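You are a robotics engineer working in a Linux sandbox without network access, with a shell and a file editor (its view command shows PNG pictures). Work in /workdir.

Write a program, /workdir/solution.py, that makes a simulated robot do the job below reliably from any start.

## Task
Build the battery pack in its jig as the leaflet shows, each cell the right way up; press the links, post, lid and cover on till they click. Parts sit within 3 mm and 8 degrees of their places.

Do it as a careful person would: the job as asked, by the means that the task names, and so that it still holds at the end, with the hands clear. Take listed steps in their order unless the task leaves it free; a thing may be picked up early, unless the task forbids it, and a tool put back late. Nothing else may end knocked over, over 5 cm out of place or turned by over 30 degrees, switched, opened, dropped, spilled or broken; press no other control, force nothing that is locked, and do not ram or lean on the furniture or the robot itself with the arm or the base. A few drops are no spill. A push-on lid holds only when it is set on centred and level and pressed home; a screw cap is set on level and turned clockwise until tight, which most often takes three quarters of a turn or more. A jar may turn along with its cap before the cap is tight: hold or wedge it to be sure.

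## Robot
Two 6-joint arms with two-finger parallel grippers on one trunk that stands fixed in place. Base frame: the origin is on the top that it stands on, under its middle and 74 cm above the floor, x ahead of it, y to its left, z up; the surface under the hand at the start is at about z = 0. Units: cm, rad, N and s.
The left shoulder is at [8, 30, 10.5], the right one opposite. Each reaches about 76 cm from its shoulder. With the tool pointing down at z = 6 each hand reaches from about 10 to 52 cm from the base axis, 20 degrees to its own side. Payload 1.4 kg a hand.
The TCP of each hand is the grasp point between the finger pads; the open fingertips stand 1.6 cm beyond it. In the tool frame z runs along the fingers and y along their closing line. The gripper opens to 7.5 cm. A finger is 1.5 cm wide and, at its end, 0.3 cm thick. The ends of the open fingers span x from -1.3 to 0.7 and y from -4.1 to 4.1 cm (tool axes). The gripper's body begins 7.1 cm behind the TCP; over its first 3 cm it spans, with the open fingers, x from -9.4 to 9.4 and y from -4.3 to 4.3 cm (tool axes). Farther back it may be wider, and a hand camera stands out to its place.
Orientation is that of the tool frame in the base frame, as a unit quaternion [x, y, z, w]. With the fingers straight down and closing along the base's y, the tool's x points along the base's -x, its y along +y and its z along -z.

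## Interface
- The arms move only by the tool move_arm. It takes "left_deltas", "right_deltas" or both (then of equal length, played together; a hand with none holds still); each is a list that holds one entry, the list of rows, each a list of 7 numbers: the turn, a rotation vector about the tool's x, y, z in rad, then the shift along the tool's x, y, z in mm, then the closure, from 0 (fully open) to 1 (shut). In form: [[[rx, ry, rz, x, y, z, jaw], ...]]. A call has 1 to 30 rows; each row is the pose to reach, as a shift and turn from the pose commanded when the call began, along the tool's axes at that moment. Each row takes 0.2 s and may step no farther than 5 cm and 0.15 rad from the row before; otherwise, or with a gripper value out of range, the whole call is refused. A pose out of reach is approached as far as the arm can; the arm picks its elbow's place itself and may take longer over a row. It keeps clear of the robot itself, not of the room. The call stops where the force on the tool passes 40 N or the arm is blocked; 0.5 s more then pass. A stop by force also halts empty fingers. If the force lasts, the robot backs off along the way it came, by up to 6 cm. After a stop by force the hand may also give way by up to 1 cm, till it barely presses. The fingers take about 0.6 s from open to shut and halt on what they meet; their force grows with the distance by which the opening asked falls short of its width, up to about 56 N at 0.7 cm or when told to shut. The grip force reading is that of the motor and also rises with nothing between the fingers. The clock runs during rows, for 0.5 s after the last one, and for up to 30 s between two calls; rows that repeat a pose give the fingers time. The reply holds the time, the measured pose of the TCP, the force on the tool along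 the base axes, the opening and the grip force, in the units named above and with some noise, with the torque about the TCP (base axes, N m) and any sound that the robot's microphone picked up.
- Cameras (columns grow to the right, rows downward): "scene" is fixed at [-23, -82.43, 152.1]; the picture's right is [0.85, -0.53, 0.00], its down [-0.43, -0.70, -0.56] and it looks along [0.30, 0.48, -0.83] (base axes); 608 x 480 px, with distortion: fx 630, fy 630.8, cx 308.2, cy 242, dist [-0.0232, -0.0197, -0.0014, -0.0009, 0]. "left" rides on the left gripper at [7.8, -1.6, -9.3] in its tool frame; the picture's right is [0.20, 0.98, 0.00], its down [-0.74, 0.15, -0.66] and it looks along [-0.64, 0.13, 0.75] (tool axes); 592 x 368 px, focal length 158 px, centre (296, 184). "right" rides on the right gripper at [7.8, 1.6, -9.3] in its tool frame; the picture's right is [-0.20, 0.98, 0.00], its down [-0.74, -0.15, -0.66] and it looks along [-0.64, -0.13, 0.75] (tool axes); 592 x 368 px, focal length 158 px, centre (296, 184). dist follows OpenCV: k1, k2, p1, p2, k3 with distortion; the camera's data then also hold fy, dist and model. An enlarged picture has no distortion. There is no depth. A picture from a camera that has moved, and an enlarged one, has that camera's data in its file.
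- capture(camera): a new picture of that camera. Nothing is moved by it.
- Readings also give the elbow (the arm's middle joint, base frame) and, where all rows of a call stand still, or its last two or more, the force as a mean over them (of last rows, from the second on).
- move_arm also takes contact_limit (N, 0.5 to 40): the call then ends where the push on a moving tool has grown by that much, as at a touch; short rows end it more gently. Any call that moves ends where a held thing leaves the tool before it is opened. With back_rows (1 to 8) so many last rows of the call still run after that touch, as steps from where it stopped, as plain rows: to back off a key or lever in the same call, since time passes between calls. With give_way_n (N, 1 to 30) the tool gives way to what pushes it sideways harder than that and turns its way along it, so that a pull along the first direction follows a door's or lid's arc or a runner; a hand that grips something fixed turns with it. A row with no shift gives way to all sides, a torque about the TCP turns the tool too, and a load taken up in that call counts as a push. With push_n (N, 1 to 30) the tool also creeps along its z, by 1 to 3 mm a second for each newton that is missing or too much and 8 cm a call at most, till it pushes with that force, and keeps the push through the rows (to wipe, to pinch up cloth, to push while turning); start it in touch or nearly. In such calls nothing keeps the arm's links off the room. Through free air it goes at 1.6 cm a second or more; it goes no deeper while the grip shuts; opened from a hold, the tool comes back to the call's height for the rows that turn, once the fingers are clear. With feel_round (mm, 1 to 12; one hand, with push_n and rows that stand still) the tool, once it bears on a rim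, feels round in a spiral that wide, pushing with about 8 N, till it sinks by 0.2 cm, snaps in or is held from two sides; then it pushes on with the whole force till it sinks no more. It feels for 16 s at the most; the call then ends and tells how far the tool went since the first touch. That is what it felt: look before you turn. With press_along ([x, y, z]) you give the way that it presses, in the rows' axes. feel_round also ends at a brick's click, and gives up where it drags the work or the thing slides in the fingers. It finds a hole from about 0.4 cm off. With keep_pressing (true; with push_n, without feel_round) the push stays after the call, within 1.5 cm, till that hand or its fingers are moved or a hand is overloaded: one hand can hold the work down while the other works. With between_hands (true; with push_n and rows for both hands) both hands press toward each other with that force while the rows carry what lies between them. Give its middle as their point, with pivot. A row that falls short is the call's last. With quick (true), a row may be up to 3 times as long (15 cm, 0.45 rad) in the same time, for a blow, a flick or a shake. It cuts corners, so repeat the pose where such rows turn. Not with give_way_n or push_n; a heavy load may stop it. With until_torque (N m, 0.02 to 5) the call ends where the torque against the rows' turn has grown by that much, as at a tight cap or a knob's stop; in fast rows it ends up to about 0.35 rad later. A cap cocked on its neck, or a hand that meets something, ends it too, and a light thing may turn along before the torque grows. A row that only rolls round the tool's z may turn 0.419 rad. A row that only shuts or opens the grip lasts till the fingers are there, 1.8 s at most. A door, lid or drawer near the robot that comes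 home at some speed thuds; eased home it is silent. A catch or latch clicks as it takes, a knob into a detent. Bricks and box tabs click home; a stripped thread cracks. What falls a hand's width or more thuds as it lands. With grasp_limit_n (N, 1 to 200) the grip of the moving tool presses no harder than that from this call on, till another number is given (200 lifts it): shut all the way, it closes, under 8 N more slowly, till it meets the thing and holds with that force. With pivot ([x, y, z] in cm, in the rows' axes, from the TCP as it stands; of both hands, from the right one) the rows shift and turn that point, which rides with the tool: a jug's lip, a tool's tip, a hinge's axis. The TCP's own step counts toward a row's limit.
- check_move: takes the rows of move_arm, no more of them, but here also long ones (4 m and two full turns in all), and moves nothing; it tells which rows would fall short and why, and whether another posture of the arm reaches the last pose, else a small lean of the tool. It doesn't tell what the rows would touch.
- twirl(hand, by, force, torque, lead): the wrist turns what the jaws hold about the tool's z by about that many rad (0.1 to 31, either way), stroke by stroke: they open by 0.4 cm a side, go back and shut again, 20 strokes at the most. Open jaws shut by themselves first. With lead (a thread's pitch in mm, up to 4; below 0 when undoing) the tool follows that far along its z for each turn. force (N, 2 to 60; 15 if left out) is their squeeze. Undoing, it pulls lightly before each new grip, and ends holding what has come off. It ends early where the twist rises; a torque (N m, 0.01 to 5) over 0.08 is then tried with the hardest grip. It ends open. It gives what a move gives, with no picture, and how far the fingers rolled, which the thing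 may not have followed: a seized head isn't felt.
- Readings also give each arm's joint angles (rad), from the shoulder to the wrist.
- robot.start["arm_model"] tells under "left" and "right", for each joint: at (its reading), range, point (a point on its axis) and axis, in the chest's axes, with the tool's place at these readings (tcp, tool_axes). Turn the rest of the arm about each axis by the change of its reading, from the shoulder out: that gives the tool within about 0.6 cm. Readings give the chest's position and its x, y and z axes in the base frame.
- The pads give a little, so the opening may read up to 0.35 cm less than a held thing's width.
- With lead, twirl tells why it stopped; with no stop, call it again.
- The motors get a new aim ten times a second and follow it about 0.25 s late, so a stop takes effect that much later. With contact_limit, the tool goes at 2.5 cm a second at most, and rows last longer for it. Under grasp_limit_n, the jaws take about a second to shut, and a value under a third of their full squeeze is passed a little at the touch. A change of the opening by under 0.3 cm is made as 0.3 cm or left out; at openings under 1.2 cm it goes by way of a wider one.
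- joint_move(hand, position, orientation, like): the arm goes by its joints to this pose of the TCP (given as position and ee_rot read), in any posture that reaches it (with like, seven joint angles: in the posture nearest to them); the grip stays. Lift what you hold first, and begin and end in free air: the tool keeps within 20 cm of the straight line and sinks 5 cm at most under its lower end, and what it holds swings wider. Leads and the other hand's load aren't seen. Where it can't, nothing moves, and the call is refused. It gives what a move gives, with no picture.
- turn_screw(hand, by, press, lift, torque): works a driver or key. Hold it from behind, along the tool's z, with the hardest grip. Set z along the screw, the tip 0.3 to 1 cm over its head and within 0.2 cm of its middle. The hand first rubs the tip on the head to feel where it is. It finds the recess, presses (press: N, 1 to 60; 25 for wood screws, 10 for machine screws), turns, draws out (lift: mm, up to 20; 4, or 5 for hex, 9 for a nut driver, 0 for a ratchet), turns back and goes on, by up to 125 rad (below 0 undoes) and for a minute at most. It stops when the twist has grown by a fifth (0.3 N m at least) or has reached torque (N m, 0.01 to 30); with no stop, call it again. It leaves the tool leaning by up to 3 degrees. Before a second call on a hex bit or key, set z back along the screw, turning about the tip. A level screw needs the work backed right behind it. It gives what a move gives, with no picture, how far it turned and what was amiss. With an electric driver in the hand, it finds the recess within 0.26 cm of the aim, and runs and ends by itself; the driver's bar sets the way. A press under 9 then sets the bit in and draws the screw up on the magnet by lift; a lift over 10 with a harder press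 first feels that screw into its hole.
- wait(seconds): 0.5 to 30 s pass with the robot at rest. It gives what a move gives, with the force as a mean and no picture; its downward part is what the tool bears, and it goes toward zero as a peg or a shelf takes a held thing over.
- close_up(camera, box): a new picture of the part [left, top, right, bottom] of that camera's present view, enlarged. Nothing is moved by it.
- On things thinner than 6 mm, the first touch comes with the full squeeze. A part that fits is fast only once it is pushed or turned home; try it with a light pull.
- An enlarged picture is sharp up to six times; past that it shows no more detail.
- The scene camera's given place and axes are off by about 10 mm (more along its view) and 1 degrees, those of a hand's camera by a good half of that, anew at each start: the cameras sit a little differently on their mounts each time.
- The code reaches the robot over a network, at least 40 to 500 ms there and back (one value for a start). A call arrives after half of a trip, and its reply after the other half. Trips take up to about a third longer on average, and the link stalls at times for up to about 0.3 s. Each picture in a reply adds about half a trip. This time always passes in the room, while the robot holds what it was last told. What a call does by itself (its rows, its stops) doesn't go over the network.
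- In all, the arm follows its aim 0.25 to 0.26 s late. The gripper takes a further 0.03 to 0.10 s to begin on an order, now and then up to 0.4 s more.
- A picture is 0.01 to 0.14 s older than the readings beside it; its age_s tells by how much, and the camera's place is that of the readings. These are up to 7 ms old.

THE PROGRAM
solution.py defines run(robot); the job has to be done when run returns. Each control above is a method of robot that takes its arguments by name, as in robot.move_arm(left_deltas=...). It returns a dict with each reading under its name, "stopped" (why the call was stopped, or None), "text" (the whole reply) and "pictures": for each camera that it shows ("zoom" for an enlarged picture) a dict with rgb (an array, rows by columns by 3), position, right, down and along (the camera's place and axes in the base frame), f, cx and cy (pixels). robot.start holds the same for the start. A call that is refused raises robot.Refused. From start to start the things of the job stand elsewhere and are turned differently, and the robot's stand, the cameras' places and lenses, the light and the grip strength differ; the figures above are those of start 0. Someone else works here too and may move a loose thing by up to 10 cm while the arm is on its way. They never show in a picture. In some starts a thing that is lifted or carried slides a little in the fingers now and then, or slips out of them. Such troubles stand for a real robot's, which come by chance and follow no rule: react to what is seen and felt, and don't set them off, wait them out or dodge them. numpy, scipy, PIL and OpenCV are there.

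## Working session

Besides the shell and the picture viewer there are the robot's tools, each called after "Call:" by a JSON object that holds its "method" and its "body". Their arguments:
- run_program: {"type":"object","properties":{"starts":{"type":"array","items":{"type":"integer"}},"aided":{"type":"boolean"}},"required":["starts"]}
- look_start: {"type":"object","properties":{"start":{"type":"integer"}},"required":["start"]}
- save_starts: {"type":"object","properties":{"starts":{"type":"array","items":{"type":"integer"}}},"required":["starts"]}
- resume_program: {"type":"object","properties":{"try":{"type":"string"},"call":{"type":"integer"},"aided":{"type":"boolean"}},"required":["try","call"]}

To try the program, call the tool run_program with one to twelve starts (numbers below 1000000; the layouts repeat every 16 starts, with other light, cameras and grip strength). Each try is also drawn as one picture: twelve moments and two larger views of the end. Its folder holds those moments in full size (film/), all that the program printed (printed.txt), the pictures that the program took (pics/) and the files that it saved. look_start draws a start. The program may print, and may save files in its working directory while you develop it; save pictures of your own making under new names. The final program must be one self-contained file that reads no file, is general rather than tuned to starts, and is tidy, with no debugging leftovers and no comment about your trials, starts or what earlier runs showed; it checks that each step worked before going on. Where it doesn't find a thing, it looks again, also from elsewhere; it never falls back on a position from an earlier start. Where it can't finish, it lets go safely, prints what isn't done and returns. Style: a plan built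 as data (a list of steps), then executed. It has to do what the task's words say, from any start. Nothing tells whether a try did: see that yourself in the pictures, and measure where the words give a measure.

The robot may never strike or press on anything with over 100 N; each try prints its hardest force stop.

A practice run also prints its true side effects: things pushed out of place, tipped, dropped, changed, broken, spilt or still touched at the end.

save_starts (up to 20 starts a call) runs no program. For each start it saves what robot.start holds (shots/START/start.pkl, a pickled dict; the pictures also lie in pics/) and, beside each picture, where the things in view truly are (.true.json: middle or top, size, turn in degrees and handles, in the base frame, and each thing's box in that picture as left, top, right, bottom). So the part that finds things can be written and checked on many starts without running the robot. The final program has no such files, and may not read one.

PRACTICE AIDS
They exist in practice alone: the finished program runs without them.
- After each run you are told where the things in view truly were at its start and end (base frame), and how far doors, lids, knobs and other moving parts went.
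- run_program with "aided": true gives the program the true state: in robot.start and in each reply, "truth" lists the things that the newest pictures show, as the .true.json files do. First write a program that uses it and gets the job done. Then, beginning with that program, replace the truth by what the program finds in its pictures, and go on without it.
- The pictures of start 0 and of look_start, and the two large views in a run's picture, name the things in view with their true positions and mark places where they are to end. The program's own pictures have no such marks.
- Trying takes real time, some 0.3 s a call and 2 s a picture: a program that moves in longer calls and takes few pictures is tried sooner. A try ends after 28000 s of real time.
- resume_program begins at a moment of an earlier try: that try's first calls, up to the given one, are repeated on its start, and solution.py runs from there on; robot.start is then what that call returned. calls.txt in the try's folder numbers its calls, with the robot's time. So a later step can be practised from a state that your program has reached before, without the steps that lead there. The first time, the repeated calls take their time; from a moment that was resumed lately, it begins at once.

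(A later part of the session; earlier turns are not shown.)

```bash
cd /workdir && wc -l src/* && cat dev/mk.sh && cat src/h_planner.py
```

```text
  154 src/a_geometry.py
  137 src/b_shapes.py
  173 src/c_parts.py
  194 src/d_vision.py
  243 src/e_arm.py
  334 src/f_sight.py
  120 src/g_ground.py
  215 src/h_planner.py
  347 src/i_skills.py
   34 src/j_plan.py
 1951 total
#!/bin/bash
cd /workdir; cat src/?_*.py "$@" > solution.py; python3 -c "
import time;t=time.time();exec(compile(''.join(open(f).read() for f in sorted(__import__('glob').glob('/workdir/src/?_*.py'))),'s','exec'));print('import %.1fs'%(time.time()-t))"; python3 -m py_compile solution.py; date


# ---------------------------------------------------------------- planning

OPEN_TO_TAKE, OPEN_TO_LEAVE = 1.5, 0.6
RETREAT = 3.0
STOP_COST = 5.0
PARKED = -0.55


@dataclass
class Goal:
    """Where a part is to end, and how far above that it may be let go."""
    pose: np.ndarray
    drops: tuple = (0.0,)


@dataclass
class Move:
    """An arm's next errand: to take a thing, or to leave it at a pose (final, or a stop on the way)."""
    arm: Arm
    thing: Thing
    grasp: Grasp
    tool: np.ndarray
    target: np.ndarray = None
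    drop: float = 0.0
    final: bool = False


def above(tool, height):
    """The pose from which the fingers come down: straight above, but square to their closing line."""
    way = unit(EYE[Z, :3] - tool[..., Z, Y, None] * tool[..., :3, Y])
    return shift(*np.moveaxis(height * way, -1, 0)) @ tool


def raised(arm, joints, height):
    """A posture lifted till the tool is that high: straight up as far as that goes, then by the shoulder
    or, from close to the arm's axis, toward the tucked posture."""
    pose = arm.place(joints)
    for posture in arm.joints_for(shift(z=np.linspace(0, max(height - pose[Z, 3], 0), 12)) @ pose):
        if joint_room(posture) < min(0.1, joint_room(joints) - 1e-6):
            break
        joints = posture
    if length(pose[:2, 3] - arm.axis()) > TUCKED_RADIUS:
        postures = joints - np.outer(np.arange(0, min(1.0, joints[1] - LOWEST[1] - 0.1), 0.01), np.eye(6)[1])
    else:
        postures = np.linspace(joints, np.r_[tucked(arm, heading_of(arm, joints))[:5], joints[5]], 40)
    high = arm.place(postures)[:, Z, 3] > height - 0.01
    return postures[high.argmax() if high.any() else -1]


def tucked(arm, heading):
    return backward(arm.side, over_table(arm.side, heading, TUCKED_RADIUS, TUCKED_HEIGHT))


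def heading_of(arm, joints):
    return float(np.clip(-SIDES[arm.side] * joints[0], -1.3, 1.25))


def swung(arm, joints):
    """The same posture, turned away from the mast."""
    return np.r_[-SIDES[arm.side] * min(heading_of(arm, joints), 0.8), joints[1:]]


class Planner:
    """Chooses arms, grasps, stops and routes for the bench as it is known just now."""

    def __init__(self, arms, relief, failures, daring):
        self.arms, self.relief, self.failures, self.slack = arms, relief, failures, 0.15 * daring

    def robot_room(self, arm, joints, gaps, points):
        """How far the hand stays from its own arm and from the other, which is parked."""
        other = self.arms[arm is self.arms[0]]
        across = column_room(other.side, tucked(other, PARKED), carry(inverse(other.foot(other.errors)), points))
        return np.minimum(own_room(arm, joints, gaps), across - 2.0)

    def tool_costs(self, arm, tools, gaps, lift):
        """How awkward each tool pose is, coming down from that far above; infinite where it will not do."""
        costs = np.full(tools.shape[:-2], np.inf)
        some = (np.abs(tools[..., Z, Y]) < 0.48) & (tools[..., Z, Z] < -0.3)
        joints = arm.joints_for(np.stack([tools[some], above(tools[some], lift)]))
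        room = joint_room(joints).min(0)
        some[some], joints, room = room > 0.07, joints[:, room > 0.07], room[room > 0.07]
        if not some.any():
            return costs
        tools, gaps = tools[some], np.broadcast_to(gaps, some.shape)[some]
        fingers, body = hand_points(arm, joints[0], gaps)
        under, aside = self.relief.room(fingers, FINE), np.full(len(gaps), np.inf)
        close = (distances(self.arms, tools[:, :2, 3]).min(1) < 20) | (tools[:, X, 3] < 12)
        if close.any():
            points = np.concatenate([fingers[close], body[close]], 1)
            aside[close] = np.min([self.robot_room(arm, each, gaps[close], points) for each in joints[:, close]], 0)
        failed = sum(length(tools[:, :3] * [8, 8, 8, 1] - move.tool[:3] * [8, 8, 8, 1]).max(1) < 2
                     for move in self.failures if move.arm is arm)
        costs[some] = (np.where((under > -0.1) & (aside > -self.slack) & (self.relief.room(body, NEAR) > 0.8), 0, np.inf)
                       + 30 * np.maximum(0.17 - under, 0) + 0.7 * (self.relief.room(fingers, NEAR) < 0.12)
                       + 4 * np.maximum(1.0 - aside, 0) ** 2 + np.clip(2.3 - self.relief.room(body, WIDE), 0, 2)
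                       + 40 * np.maximum(0.3 - room, 0) ** 2 + 4 * (1 + tools[:, Z, Z]) + 0.5 * failed ** 2
                       + 10 * tools[:, Z, Y] ** 2)
        return costs

    def fits(self, arm, tool, gap):
        return np.isfinite(self.tool_costs(arm, tool[None], gap, RETREAT)[0])

    def hold_costs(self, holds, kind, poses, openings=(OPEN_TO_TAKE,), lift=RETREAT):
        """For each pose of a part and each hold (an arm and a grasp): the least cost, and the tool's pose for it."""
        costs, tools = [], []
        for arm, some in itertools.groupby(holds, key=lambda hold: hold[0]):
            chosen = [grasp for _, grasp in some]
            options = poses[:, None, None] @ kind.twins[:, None] @ np.array([grasp.pose for grasp in chosen])
            widths = np.array([grasp.width for grasp in chosen])
            each = np.max([self.tool_costs(arm, options, widths + opening, lift) for opening in openings], 0)
            costs.append(each.min(1))
            tools.append(np.take_along_axis(options, each.argmin(1)[:, None, :, None, None], 1)[:, 0])
        return np.concatenate(costs, 1), np.concatenate(tools, 1)

    def hover(self, kind, pose):
        """How far above this pose a part is clear of all around it."""
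        return max(0.9 - self.relief.room(carry(pose, np.r_[kind.shape.corners, kind.shape.spots]) * [1, 1, 0], NEAR)
                   - carry(pose, kind.shape.corners)[:, Z].min(), 1.2)

    def stops(self, kind, rests):
        """Groups of poses on free table at which a part can be set down, one group for each spot."""
        reach = distances(self.arms, SQUARES).min(1)
        spots = SQUARES[self.relief.bare & (reach < 48) & (reach > 16) & (SQUARES[:, X] > 14)]
        around = grid(*[np.linspace(-1, 1, 13)] * 2, [0])
        around = around[length(around) <= 1] * (kind.shape.radius + 0.5)
        spots = spots[self.relief.room(np.c_[spots, np.zeros(len(spots))][:, None] + around, WIDE) == 0]
        lies, groups = np.concatenate([kind.turned(rest) for rest in rests]), []
        while len(spots):
            spot = spots[np.argmin(distances(self.arms, spots).max(1))]
            spots = spots[length(spots - spot) > (6 if len(lies) > 2 else 3.5)]
            groups.append(shift(*spot) @ lies)
        return groups

    def stop_move(self, arm, stops):
        """The cheapest of these stops for the thing that an arm holds, if one will do."""
        grasp = Grasp(inverse(arm.held.pose), arm.width, 0)
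        costs, tools = self.hold_costs([(arm, grasp)], arm.held.kind, stops)
        if np.isfinite(costs.min()):
            return Move(arm, arm.held, grasp, tools[costs.argmin(), 0], stops[costs.argmin()])

    def any_stop(self, arm):
        """A move that rids an arm of what it holds, if need be from a little above the table."""
        stops = np.concatenate(self.stops(arm.held.kind, arm.held.kind.rests) or [[EYE]])
        for drop in (0.0, 0.5, 1.0):
            move = self.stop_move(arm, shift(z=drop) @ stops)
            if move:
                return move
        raise Trouble("there is no room on the table")

    def next_move(self, things, goal):
        """The first move on the cheapest way for one of these like things to the goal, if there is a way."""
        kind, held = things[0].kind, isinstance(things[0].holder, Arm)
        holds = [(arm, grasp) for arm in self.arms for grasp in kind.grasps]
        if held:
            arm = things[0].holder
            holds.append((arm, Grasp(inverse(things[0].pose), arm.width, 0)))
            taking, take_tools = np.r_[[np.inf] * (len(holds) - 1), 0][None], None
        else:
            places = np.array([thing.place() for thing in things])
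            taking, take_tools = self.hold_costs(holds, kind, places)
        own = np.array([grasp.cost for _, grasp in holds])
        lift = max(self.hover(kind, goal.pose) - min(goal.drops), RETREAT)
        ends = [self.hold_costs(holds, kind, shift(z=[drop]) @ goal.pose, (0, OPEN_TO_LEAVE), max(lift - drop, RETREAT))
                for drop in goal.drops]
        ending = np.concatenate([costs + drop for (costs, _), drop in zip(ends, goal.drops)])
        to_go = ending.min(0)
        for rests, bearable in ((kind.rests[:kind.parks], STOP_COST + 1), (kind.rests, 8 * STOP_COST)):
            groups = self.stops(kind, rests) if len(rests) and (taking + own + to_go).min() > bearable else []
            if groups:
                stops = np.concatenate(groups)
                stopping = np.concatenate([self.hold_costs(holds, kind, group)[0] for group in groups])
                regrasps = np.where(np.arange(len(holds)) < len(holds) - held, own, np.inf)
                for _ in range(4):
                    by_stop = stopping + STOP_COST + (stopping + regrasps + to_go).min(1, keepdims=True)
                    to_go = np.minimum(to_go, by_stop.min(0))
        totals = taking + own + to_go
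        which, hold = np.unravel_index(totals.argmin(), totals.shape)
        if not np.isfinite(totals.min()):
            return None
        arm, grasp = holds[hold]
        if not held:
            return Move(arm, things[which], grasp, take_tools[which, hold])
        if ending[:, hold].min() == to_go[hold]:
            end = ending[:, hold].argmin()
            return Move(arm, things[0], grasp, ends[end][1][0, hold], goal.pose, goal.drops[end], True)
        return self.stop_move(arm, stops[by_stop[:, hold].argmin()][None])

    def route_cost(self, arm, stations):
        """How much of a route passes close to something; infinite if it passes too close."""
        joints = np.concatenate([np.linspace(start, end, int(np.abs(end - start).max() / 0.025) + 2)
                                 for start, end in zip(stations, stations[1:])])
        points = list(hand_points(arm, joints, arm.gap))
        if arm.held:
            points.append(carry(arm.place(joints) @ arm.held.pose, arm.held.shape.corners))
        points = np.concatenate(points, 1)
        near, wide = (self.relief.room(points, margin) for margin in (NEAR, WIDE))
        aside = self.robot_room(arm, joints, arm.gap, points)
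        if near.min() < 0.6 or aside.min() < -0.6 - self.slack:
            return np.inf
        return np.clip(2 - np.minimum(wide, aside), 0, 2).sum() + 0.01 * len(joints)

    def route(self, arm, end):
        """Stations from where the arm is to a posture: up, across and down, or else first swung away from the
        mast, or drawn in close to its own axis."""
        start = arm.joints
        routes = [[raised(arm, start, height), raised(arm, end, height)] for height in (11, 14, 17, 21)]
        routes += [[first, swung(arm, first), swung(arm, last), last] for first, last in routes[:2]] + [
            [first, tucked(arm, heading_of(arm, first)), tucked(arm, heading_of(arm, last)), last] for first, last in routes[1:3]]
        costs = [self.route_cost(arm, stations) + 0.1 * number for number, stations in enumerate(routes)]
        if not np.isfinite(min(costs)):
            raise Trouble("the way is blocked")
        stations = [start, *routes[np.argmin(costs)], end]
        return [one for before, one in zip(stations, stations[1:]) if np.abs(one - before).max() > 1e-6] or [end]
```

```bash
cd /workdir && cat src/i_skills.py src/j_plan.py
```

```text
# ---------------------------------------------------------------- doing the work

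# Looks over the bench, as (heading, radius, height, roll): the ring is always taken, the rest while things are missing.
RING = [(heading, TUCKED_RADIUS, TUCKED_HEIGHT, 0) for heading in (1.25, 0.65, 0.05, -0.55)]
FARTHER = [(0.95, 32, 15, 0), (0.35, 32, 15, 0), (-0.25, 32, 15, 0), (-0.85, 28, 15, 0),
           (0.1, 38, 14, 1.5), (0.7, 38, 14, -1.5), (0.9, 22, 17, 1.7), (-0.2, 22, 17, -1.7)]
INWARD = [(heading, 17, 12.5, 0, -0.22) for heading in (1.2, 0.6, 0.0, -0.6)]
# Where a part that sticks on its way in is tried next, aside from its line.
PECKS = [(0, 0), (0, 0), (0.17, 0), (-0.17, 0), (0, 0.17), (0, -0.17), (0.2, 0.2), (-0.2, -0.2), (0.2, -0.2), (-0.2, 0.2)]
ATTEMPTS, MOST_DARING = 24, 5
HARDEST_PUSH = 33


@dataclass
class Step:
    """Sets a part on its seat, a pose in the axes of the thing that takes it. At the entered height over
    its seat it is past every rim; it is then pressed till it clicks, or let go at one of the drops."""
    name: str
    kind: Kind
    onto: Kind
    seat: np.ndarray
    entered: float
    clicks: bool = False
    drops: tuple = (0.0,)


def nearest_twin(kind, pose, grip, tool):
    """Of the tool poses that hold a part at this pose, the one most like a given one."""
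    options = pose @ kind.twins @ grip
    return options[length(offset(tool, options)[:, :3]).argmin()]


class Builder(Sight):
    """Carries out steps."""

    def __init__(self, robot):
        super().__init__(robot)
        self.ground = Ground(self.arms)
        self.failures, self.daring, self.just_put = [], 0, None
        self.looks = [(arm, look) for looks in (FARTHER, INWARD, RING) for arm in self.arms[::-1] for look in looks]

    def planner(self, wanted=None):
        """A planner for the bench as it is; a wanted thing that lies askew is not in its own way."""
        standing = [thing for thing in self.known() if not isinstance(thing.holder, Arm) and not (thing is wanted and thing.askew)]
        return Planner(self.arms, Relief(self.ground, self.arms, standing, self.daring), self.failures, self.daring)

    def park(self, arm):
        if np.abs(arm.joints - tucked(arm, PARKED)).max() > 0.1:
            arm.follow(self.planner().route(arm, tucked(arm, PARKED)))

    def travel(self, arm, joints):
        for other in self.arms:
            if other is not arm:
                self.park(other)
        arm.follow(self.planner().route(arm, joints))

    def view(self, arm):
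        """Takes in all that the camera shows: landmarks, things that have gone, things that were missing."""
        picture = self.picture(arm)
        self.ground.pictures.append((arm, arm.joints, picture))
        distances = {thing: length(thing.middle() - arm.eye()[:3, 3]) for thing in self.known()}
        for thing, distance in distances.items():
            if thing.kind is not CELL and distance < 60 and self.in_view(arm, picture, thing)[0] > 0.5:
                if not self.tied(arm):
                    self.look(arm, thing)
                elif not thing.kind.grasps and distance < 45:
                    self.look(arm, thing, picture)
        if self.tied(arm):
            for thing in [thing for thing, distance in distances.items() if thing.loose and distance < 30]:
                share, paint = self.in_view(arm, picture, thing)
                if share > 0.7 and paint < 0.1:
                    self.find_again(arm, thing)
            self.discover(arm, picture)

    def look_again(self, spot):
        """Lines up every look of both arms, first those toward a spot."""
        looks = [(arm, look) for arm in self.arms for look in RING + FARTHER + INWARD]
        middles = [carry(over_table(arm.side, *look), np.array([[-9, 0, look[2]]]))[0] for arm, look in looks]
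        self.looks = [looks[index] for index in np.argsort(length(middles - spot * [1, 1, 0]))]

    def lose(self, thing):
        self.look_again(thing.middle())
        thing.pose = thing.holder = None

    def find_again(self, arm, thing):
        """Measures a loose thing afresh; it counts as missing if it is not about where it was."""
        pose, middle, picture = thing.pose, thing.middle(), self.close_picture(arm, thing, 1.0)
        thing.pose = None
        if not self.identify(arm, picture, thing, middle, self.at_work, pose):
            self.look_again(middle)
        return thing.pose is not None

    def begin(self):
        for arm in self.arms:
            arm.follow([tucked(arm, PARKED / 2)])
        for arm in self.arms[::-1]:
            self.calibrate(arm)
            arm.open_to(0)
            for heading, *_ in RING:
                arm.follow([tucked(arm, heading)])
                self.view(arm)
        self.search(*KINDS)
        self.at_work = True

    def search(self, *kinds):
        """Works through the looks that are lined up while a thing of these kinds is missing."""
        for _ in range(len(self.looks)):
            if not any(self.missing(kind) for kind in kinds):
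                return
            arm, look = self.looks.pop(0)
            with contextlib.suppress(Trouble):
                arm.open_to(0)
                self.travel(arm, backward(arm.side, over_table(arm.side, *look)))
                self.view(arm)

    def take(self, move):
        """Picks a thing up, unless a look from above shows that the plan no longer fits."""
        arm, thing, grasp = move.arm, move.thing, move.grasp
        arm.open_to(min(arm.gap, grasp.width + OPEN_TO_TAKE))
        self.travel(arm, raised(arm, arm.joints_for(move.tool), move.tool[Z, 3] + 7))
        arm.open_to(grasp.width + OPEN_TO_TAKE)
        self.view(arm)
        if thing.pose is None or length(thing.middle() - move.tool[:3, 3]) > thing.shape.radius + 3:
            return
        if not self.find_again(arm, thing):
            return self.view(arm)
        tool = nearest_twin(thing.kind, thing.place(), grasp.pose, move.tool)
        step = offset(move.tool, tool)
        if length(step[:3]) > 0.4 or length(step[3:]) > 3 or not self.planner(thing).fits(arm, tool, grasp.width + OPEN_TO_TAKE):
            return
        arm.follow([arm.joints_for(above(tool, RETREAT))])
        if not (arm.feel_down(tool) and arm.reach(tool, 0.16)):
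            raise Trouble(f"the fingers met something on their way to the {thing.kind.name}")
        arm.open_to(0)
        if abs(arm.gap - grasp.width) > 0.5:
            arm.open_to(grasp.width + OPEN_TO_TAKE)
            raise Trouble(f"the fingers missed the {thing.kind.name}")
        slip = nudge(offset(arm.place(), tool) * [0, 1, 0, 1, 0, 1])
        arm.held, arm.width = thing, grasp.width
        thing.holder, thing.pose, thing.askew = arm, slip @ inverse(grasp.pose), False
        arm.rise(RETREAT)
        self.look_in_hand(arm)

    def look_in_hand(self, arm):
        """Measures how the held thing sits in the fingers, between which it may have slid and turned."""
        self.refit(arm, arm.held, arm.held.pose,
                   [((0.02, turn, 0.02), (way, 0.05, way)) for turn, way in ((0.05, 0.2), (0.15, 0.45), (0.4, 0.9))])

    @staticmethod
    def let_go(arm):
        arm.held = None
        arm.relax()
        arm.open_to(arm.width + OPEN_TO_LEAVE)
        arm.rise(RETREAT)

    def set_down(self, move):
        """Leaves the held thing on the table."""
        arm, thing = move.arm, move.thing
        self.travel(arm, arm.joints_for(shift(z=RETREAT) @ move.tool))
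        self.look_in_hand(arm)
        tool = nearest_twin(thing.kind, move.target, inverse(thing.pose), move.tool)
        arm.slide(shift(z=0.6) @ tool)
        arm.slide(shift(z=-0.25) @ tool, pace=0.3, free=False)
        self.lay(thing, tool @ thing.pose)
        self.let_go(arm)

    def look_at_pack(self, arm, holder):
        """Measures the thing that takes a part or, if that is hidden, the one under it; tells whether it could."""
        if holder.holder:
            self.belief.loosen(holder, np.diag([0.001] * 3 + [0.02] * 3) ** 2)
        return self.look(arm, holder, edges=0.52) or (holder.holder and self.look_at_pack(arm, holder.holder))

    def insert(self, move, step):
        """Lines the held part up over its seat, guides it in and presses it home, unless a look from
        above shows that the plan no longer fits."""
        arm, thing, holder = move.arm, move.thing, self.one(step.onto)
        hover = self.planner().hover(thing.kind, move.target)
        self.travel(arm, arm.joints_for(shift(z=hover - move.drop) @ move.tool))
        if not self.look_at_pack(arm, holder):
            raise Trouble(f"the {holder.kind.name} does not show clearly")
        self.look_in_hand(arm)
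        seat = nearest_twin(thing.kind, holder.place() @ step.seat, inverse(thing.pose), move.tool)
        if length(offset(move.tool, shift(z=move.drop) @ seat) / [0.1, 0.1, 0.1, 0.5, 0.5, 0.5]) > 1:
            return
        arm.clicked = False
        goal = step.entered if step.clicks else move.drop + 0.12
        if not self.guide_in(arm, seat, hover - 0.5, goal, step.entered) or (step.clicks and not self.press(arm, seat)):
            arm.slide(shift(z=hover) @ seat)
            raise Trouble(f"the {thing.kind.name} does not go home")
        self.just_put = move
        self.settle(thing, step)
        self.let_go(arm)

    def settle(self, thing, step):
        """Takes a thing to be on its seat."""
        thing.holder, thing.askew = self.one(step.onto), False
        self.unsure(thing, step.seat, (0.005,) * 3, (0.03,) * 3)

    def guide_in(self, arm, seat, height, goal, enough):
        """Brings the held part down from one height over its seat to the goal, or at least deep enough.
        Where it sticks, it is lifted a little and tried a bit aside."""
        for aside in PECKS:
            line = shift(*aside) @ seat
            arm.slide(shift(z=height) @ line)
            arm.reach(shift(z=height) @ line, 0.1)
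            height = self.ease_down(arm, line, goal, enough)
            if arm.clicked or height <= max(goal, enough):
                return True
            height += 0.5
        return False

    @staticmethod
    def ease_down(arm, seat, goal, enough):
        """Lowers the held part with a light push and a stir where it sticks; gives the height that it came to."""
        stalls, height = 0, arm.place()[Z, 3] - seat[Z, 3]
        while height > goal and stalls < 1 + (height > enough) and not arm.clicked:
            before, lower = height, shift(z=max(height - 0.8, goal - 0.25)) @ seat
            if stalls:
                arm.lean(lower, stir=0.4)
            else:
                arm.slide(lower, pace=0.4, free=False)
            height = arm.place()[Z, 3] - seat[Z, 3]
            stalls = 0 if before - height > 0.3 else stalls + 1
        return height

    @staticmethod
    def press(arm, seat):
        """Pushes down harder and harder; tells whether something clicked."""
        for depth in np.arange(0.6, 9, 0.6):
            if arm.clicked or arm.push > HARDEST_PUSH:
                break
            arm.lean(shift(z=-depth) @ seat)
        return arm.clicked

    def inspect(self, arm, thing, step):
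        """Checks that a part sits on its seat; if not, it counts as loose again."""
        arm.follow([raised(arm, arm.joints, self.just_put.tool[Z, 3] + RETREAT + 3)])
        self.just_put = None
        self.look_at_pack(arm, thing.holder)
        sighting = self.refit(arm, thing, step.seat, [((0.015,) * 3, (0.05, 0.05, way)) for way in (0.2, 1.2)])
        if not step.clicks and sighting.paint < -0.2:
            self.lose(thing)
            raise Trouble(f"the {thing.kind.name} is not where it was put")
        if not step.clicks and sighting.good and (thing.pose - step.seat)[Z, 3] > min(step.entered, 0.8):
            self.lay(thing, thing.place(), askew=True)
            raise Trouble(f"the {thing.kind.name} sits too high")
        self.settle(thing, step)

    def candidates(self, step):
        """The things that could serve for a step: the one in hand, else one that is in the seat's way, else all loose ones."""
        held = [arm.held for arm in self.arms if arm.held]
        if held:
            return held
        self.search(step.kind, step.onto)
        if self.missing(step.onto):
            return []
        loose = [thing for thing in self.known() if thing.kind is step.kind and thing.loose]
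        seat = self.one(step.onto).place() @ step.seat
        return [thing for thing in loose if length((thing.place() - seat)[:2, 3]) < 1.5] or loose

    def rethink(self, step, things):
        """With no way in sight, dares closer to the unknown; then also starts over with the parts."""
        self.daring += 1
        if self.daring > MOST_DARING:
            raise Hopeless(f"no way was found to get the {step.kind.name} to its place")
        if not things:
            self.look_again(np.array([30, 0, 0]))
        for thing in things if self.daring % 2 == 0 else []:
            if thing.loose:
                self.lose(thing)
            else:
                self.set_down(self.planner().any_stop(thing.holder))

    def choose(self, things, goal):
        """The next move, if there is one: first for a thing that lies askew, as it may be in the way of others."""
        for thing in things:
            move = thing.askew and self.planner(thing).next_move([thing], goal)
            if move:
                return move
        return self.planner().next_move(things, goal)

    def advance(self, step):
        """Makes one move toward a step's end; tells whether the step is done."""
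        if self.just_put:
            self.inspect(self.just_put.arm, self.just_put.thing, step)
            return True
        things, holder = self.candidates(step), self.one(step.onto)
        for thing in things:
            if thing.loose and not step.clicks and alike(step.kind, thing.place(), holder.place() @ step.seat, 0.27, 0.3):
                self.settle(thing, step)
                return True
        move = things and self.choose(things, Goal(holder.place() @ step.seat, step.drops))
        if not move:
            self.rethink(step, things)
            return False
        held = move.arm.held
        try:
            if move.target is None:
                self.take(move)
            elif move.final:
                self.insert(move, step)
            else:
                self.set_down(move)
        except Trouble:
            self.failures += [move] * (1 if move.arm.dropped() else 2)
            raise
        self.failures += [move] * (move.arm.held is held)
        return False

    def recover(self):
        """Takes stock after some trouble, and draws the hands back from the work."""
        for arm in self.arms:
            if arm.dropped():
                self.lose(arm.held)
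                arm.held = None
            arm.relax()
            if arm.place()[Z, 3] < 10:
                if not arm.held and arm.closure == 1:
                    arm.open_to(arm.gap + OPEN_TO_LEAVE)
                arm.follow([raised(arm, arm.joints, arm.place()[Z, 3] + RETREAT)])

    def accomplish(self, step):
        self.failures, self.daring, troubled = [], 0, False
        for _ in range(ATTEMPTS):
            try:
                if troubled:
                    self.recover()
                troubled = False
                if self.advance(step):
                    return
            except Trouble as trouble:
                print(f"{step.name}: {trouble}")
                troubled = True
        raise Hopeless("too many tries")

    def finish(self):
        """Sets down whatever is still held, and parks both arms."""
        for arm in self.arms:
            with contextlib.suppress(Trouble):
                self.recover()
                if arm.held:
                    self.set_down(self.planner().any_stop(arm))
        for arm in self.arms:
            with contextlib.suppress(Trouble):
                self.park(arm)


# ---------------------------------------------------------------- the plan

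HOLE_FLOOR, CELL_TOP = 0.3, 4.6
PLUS_UP = [hole for number, hole in enumerate(HOLES) if number % 4 in (1, 2)]
MINUS_UP = [hole for hole in HOLES if hole not in PLUS_UP]
CELL_DROPS = (0.0, 1.45, 1.8)

PLAN = [
    Step("base into the jig", BASE, JIG, shift(z=0.4), entered=0.35),
    Step("heat sensor into its hole", SENSOR, BASE, shift(*SENSOR_HOLE, 1.2), entered=1.0, drops=(0.0, 0.7)),
    *[Step(f"plus-up cell {number}", CELL, BASE, shift(*hole, HOLE_FLOOR), entered=1.9, drops=CELL_DROPS)
      for number, hole in enumerate(PLUS_UP, 1)],
    *[Step(f"minus-up cell {number}", CELL, BASE, shift(*hole, CELL_TOP) @ FLIPPED, entered=1.9, drops=CELL_DROPS)
      for number, hole in enumerate(MINUS_UP, 1)],
    *[Step(f"link {number}", LINK, BASE, shift(*fin, CELL_TOP), entered=0.45, clicks=True)
      for number, fin in enumerate(LINK_FINS, 1)],
    Step("terminal post", POST, BASE, shift(*POST_FIN, CELL_TOP), entered=0.45, clicks=True),
    Step("lid", LID, BASE, shift(z=2.4), entered=0.4, clicks=True),
    Step("contact cover", COVER, LID, shift(*POST_FIN, 4.85), entered=0.6, clicks=True),
]


def run(robot):
    builder, to_do = Builder(robot), list(PLAN)
    try:
        builder.begin()
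        while to_do:
            builder.accomplish(to_do[0])
            to_do.pop(0)
    except (Trouble, Hopeless, robot.Refused) as trouble:
        print(f"Stopped: {trouble}. Not done: {', '.join(step.name for step in to_do)}.")
    builder.finish()
```

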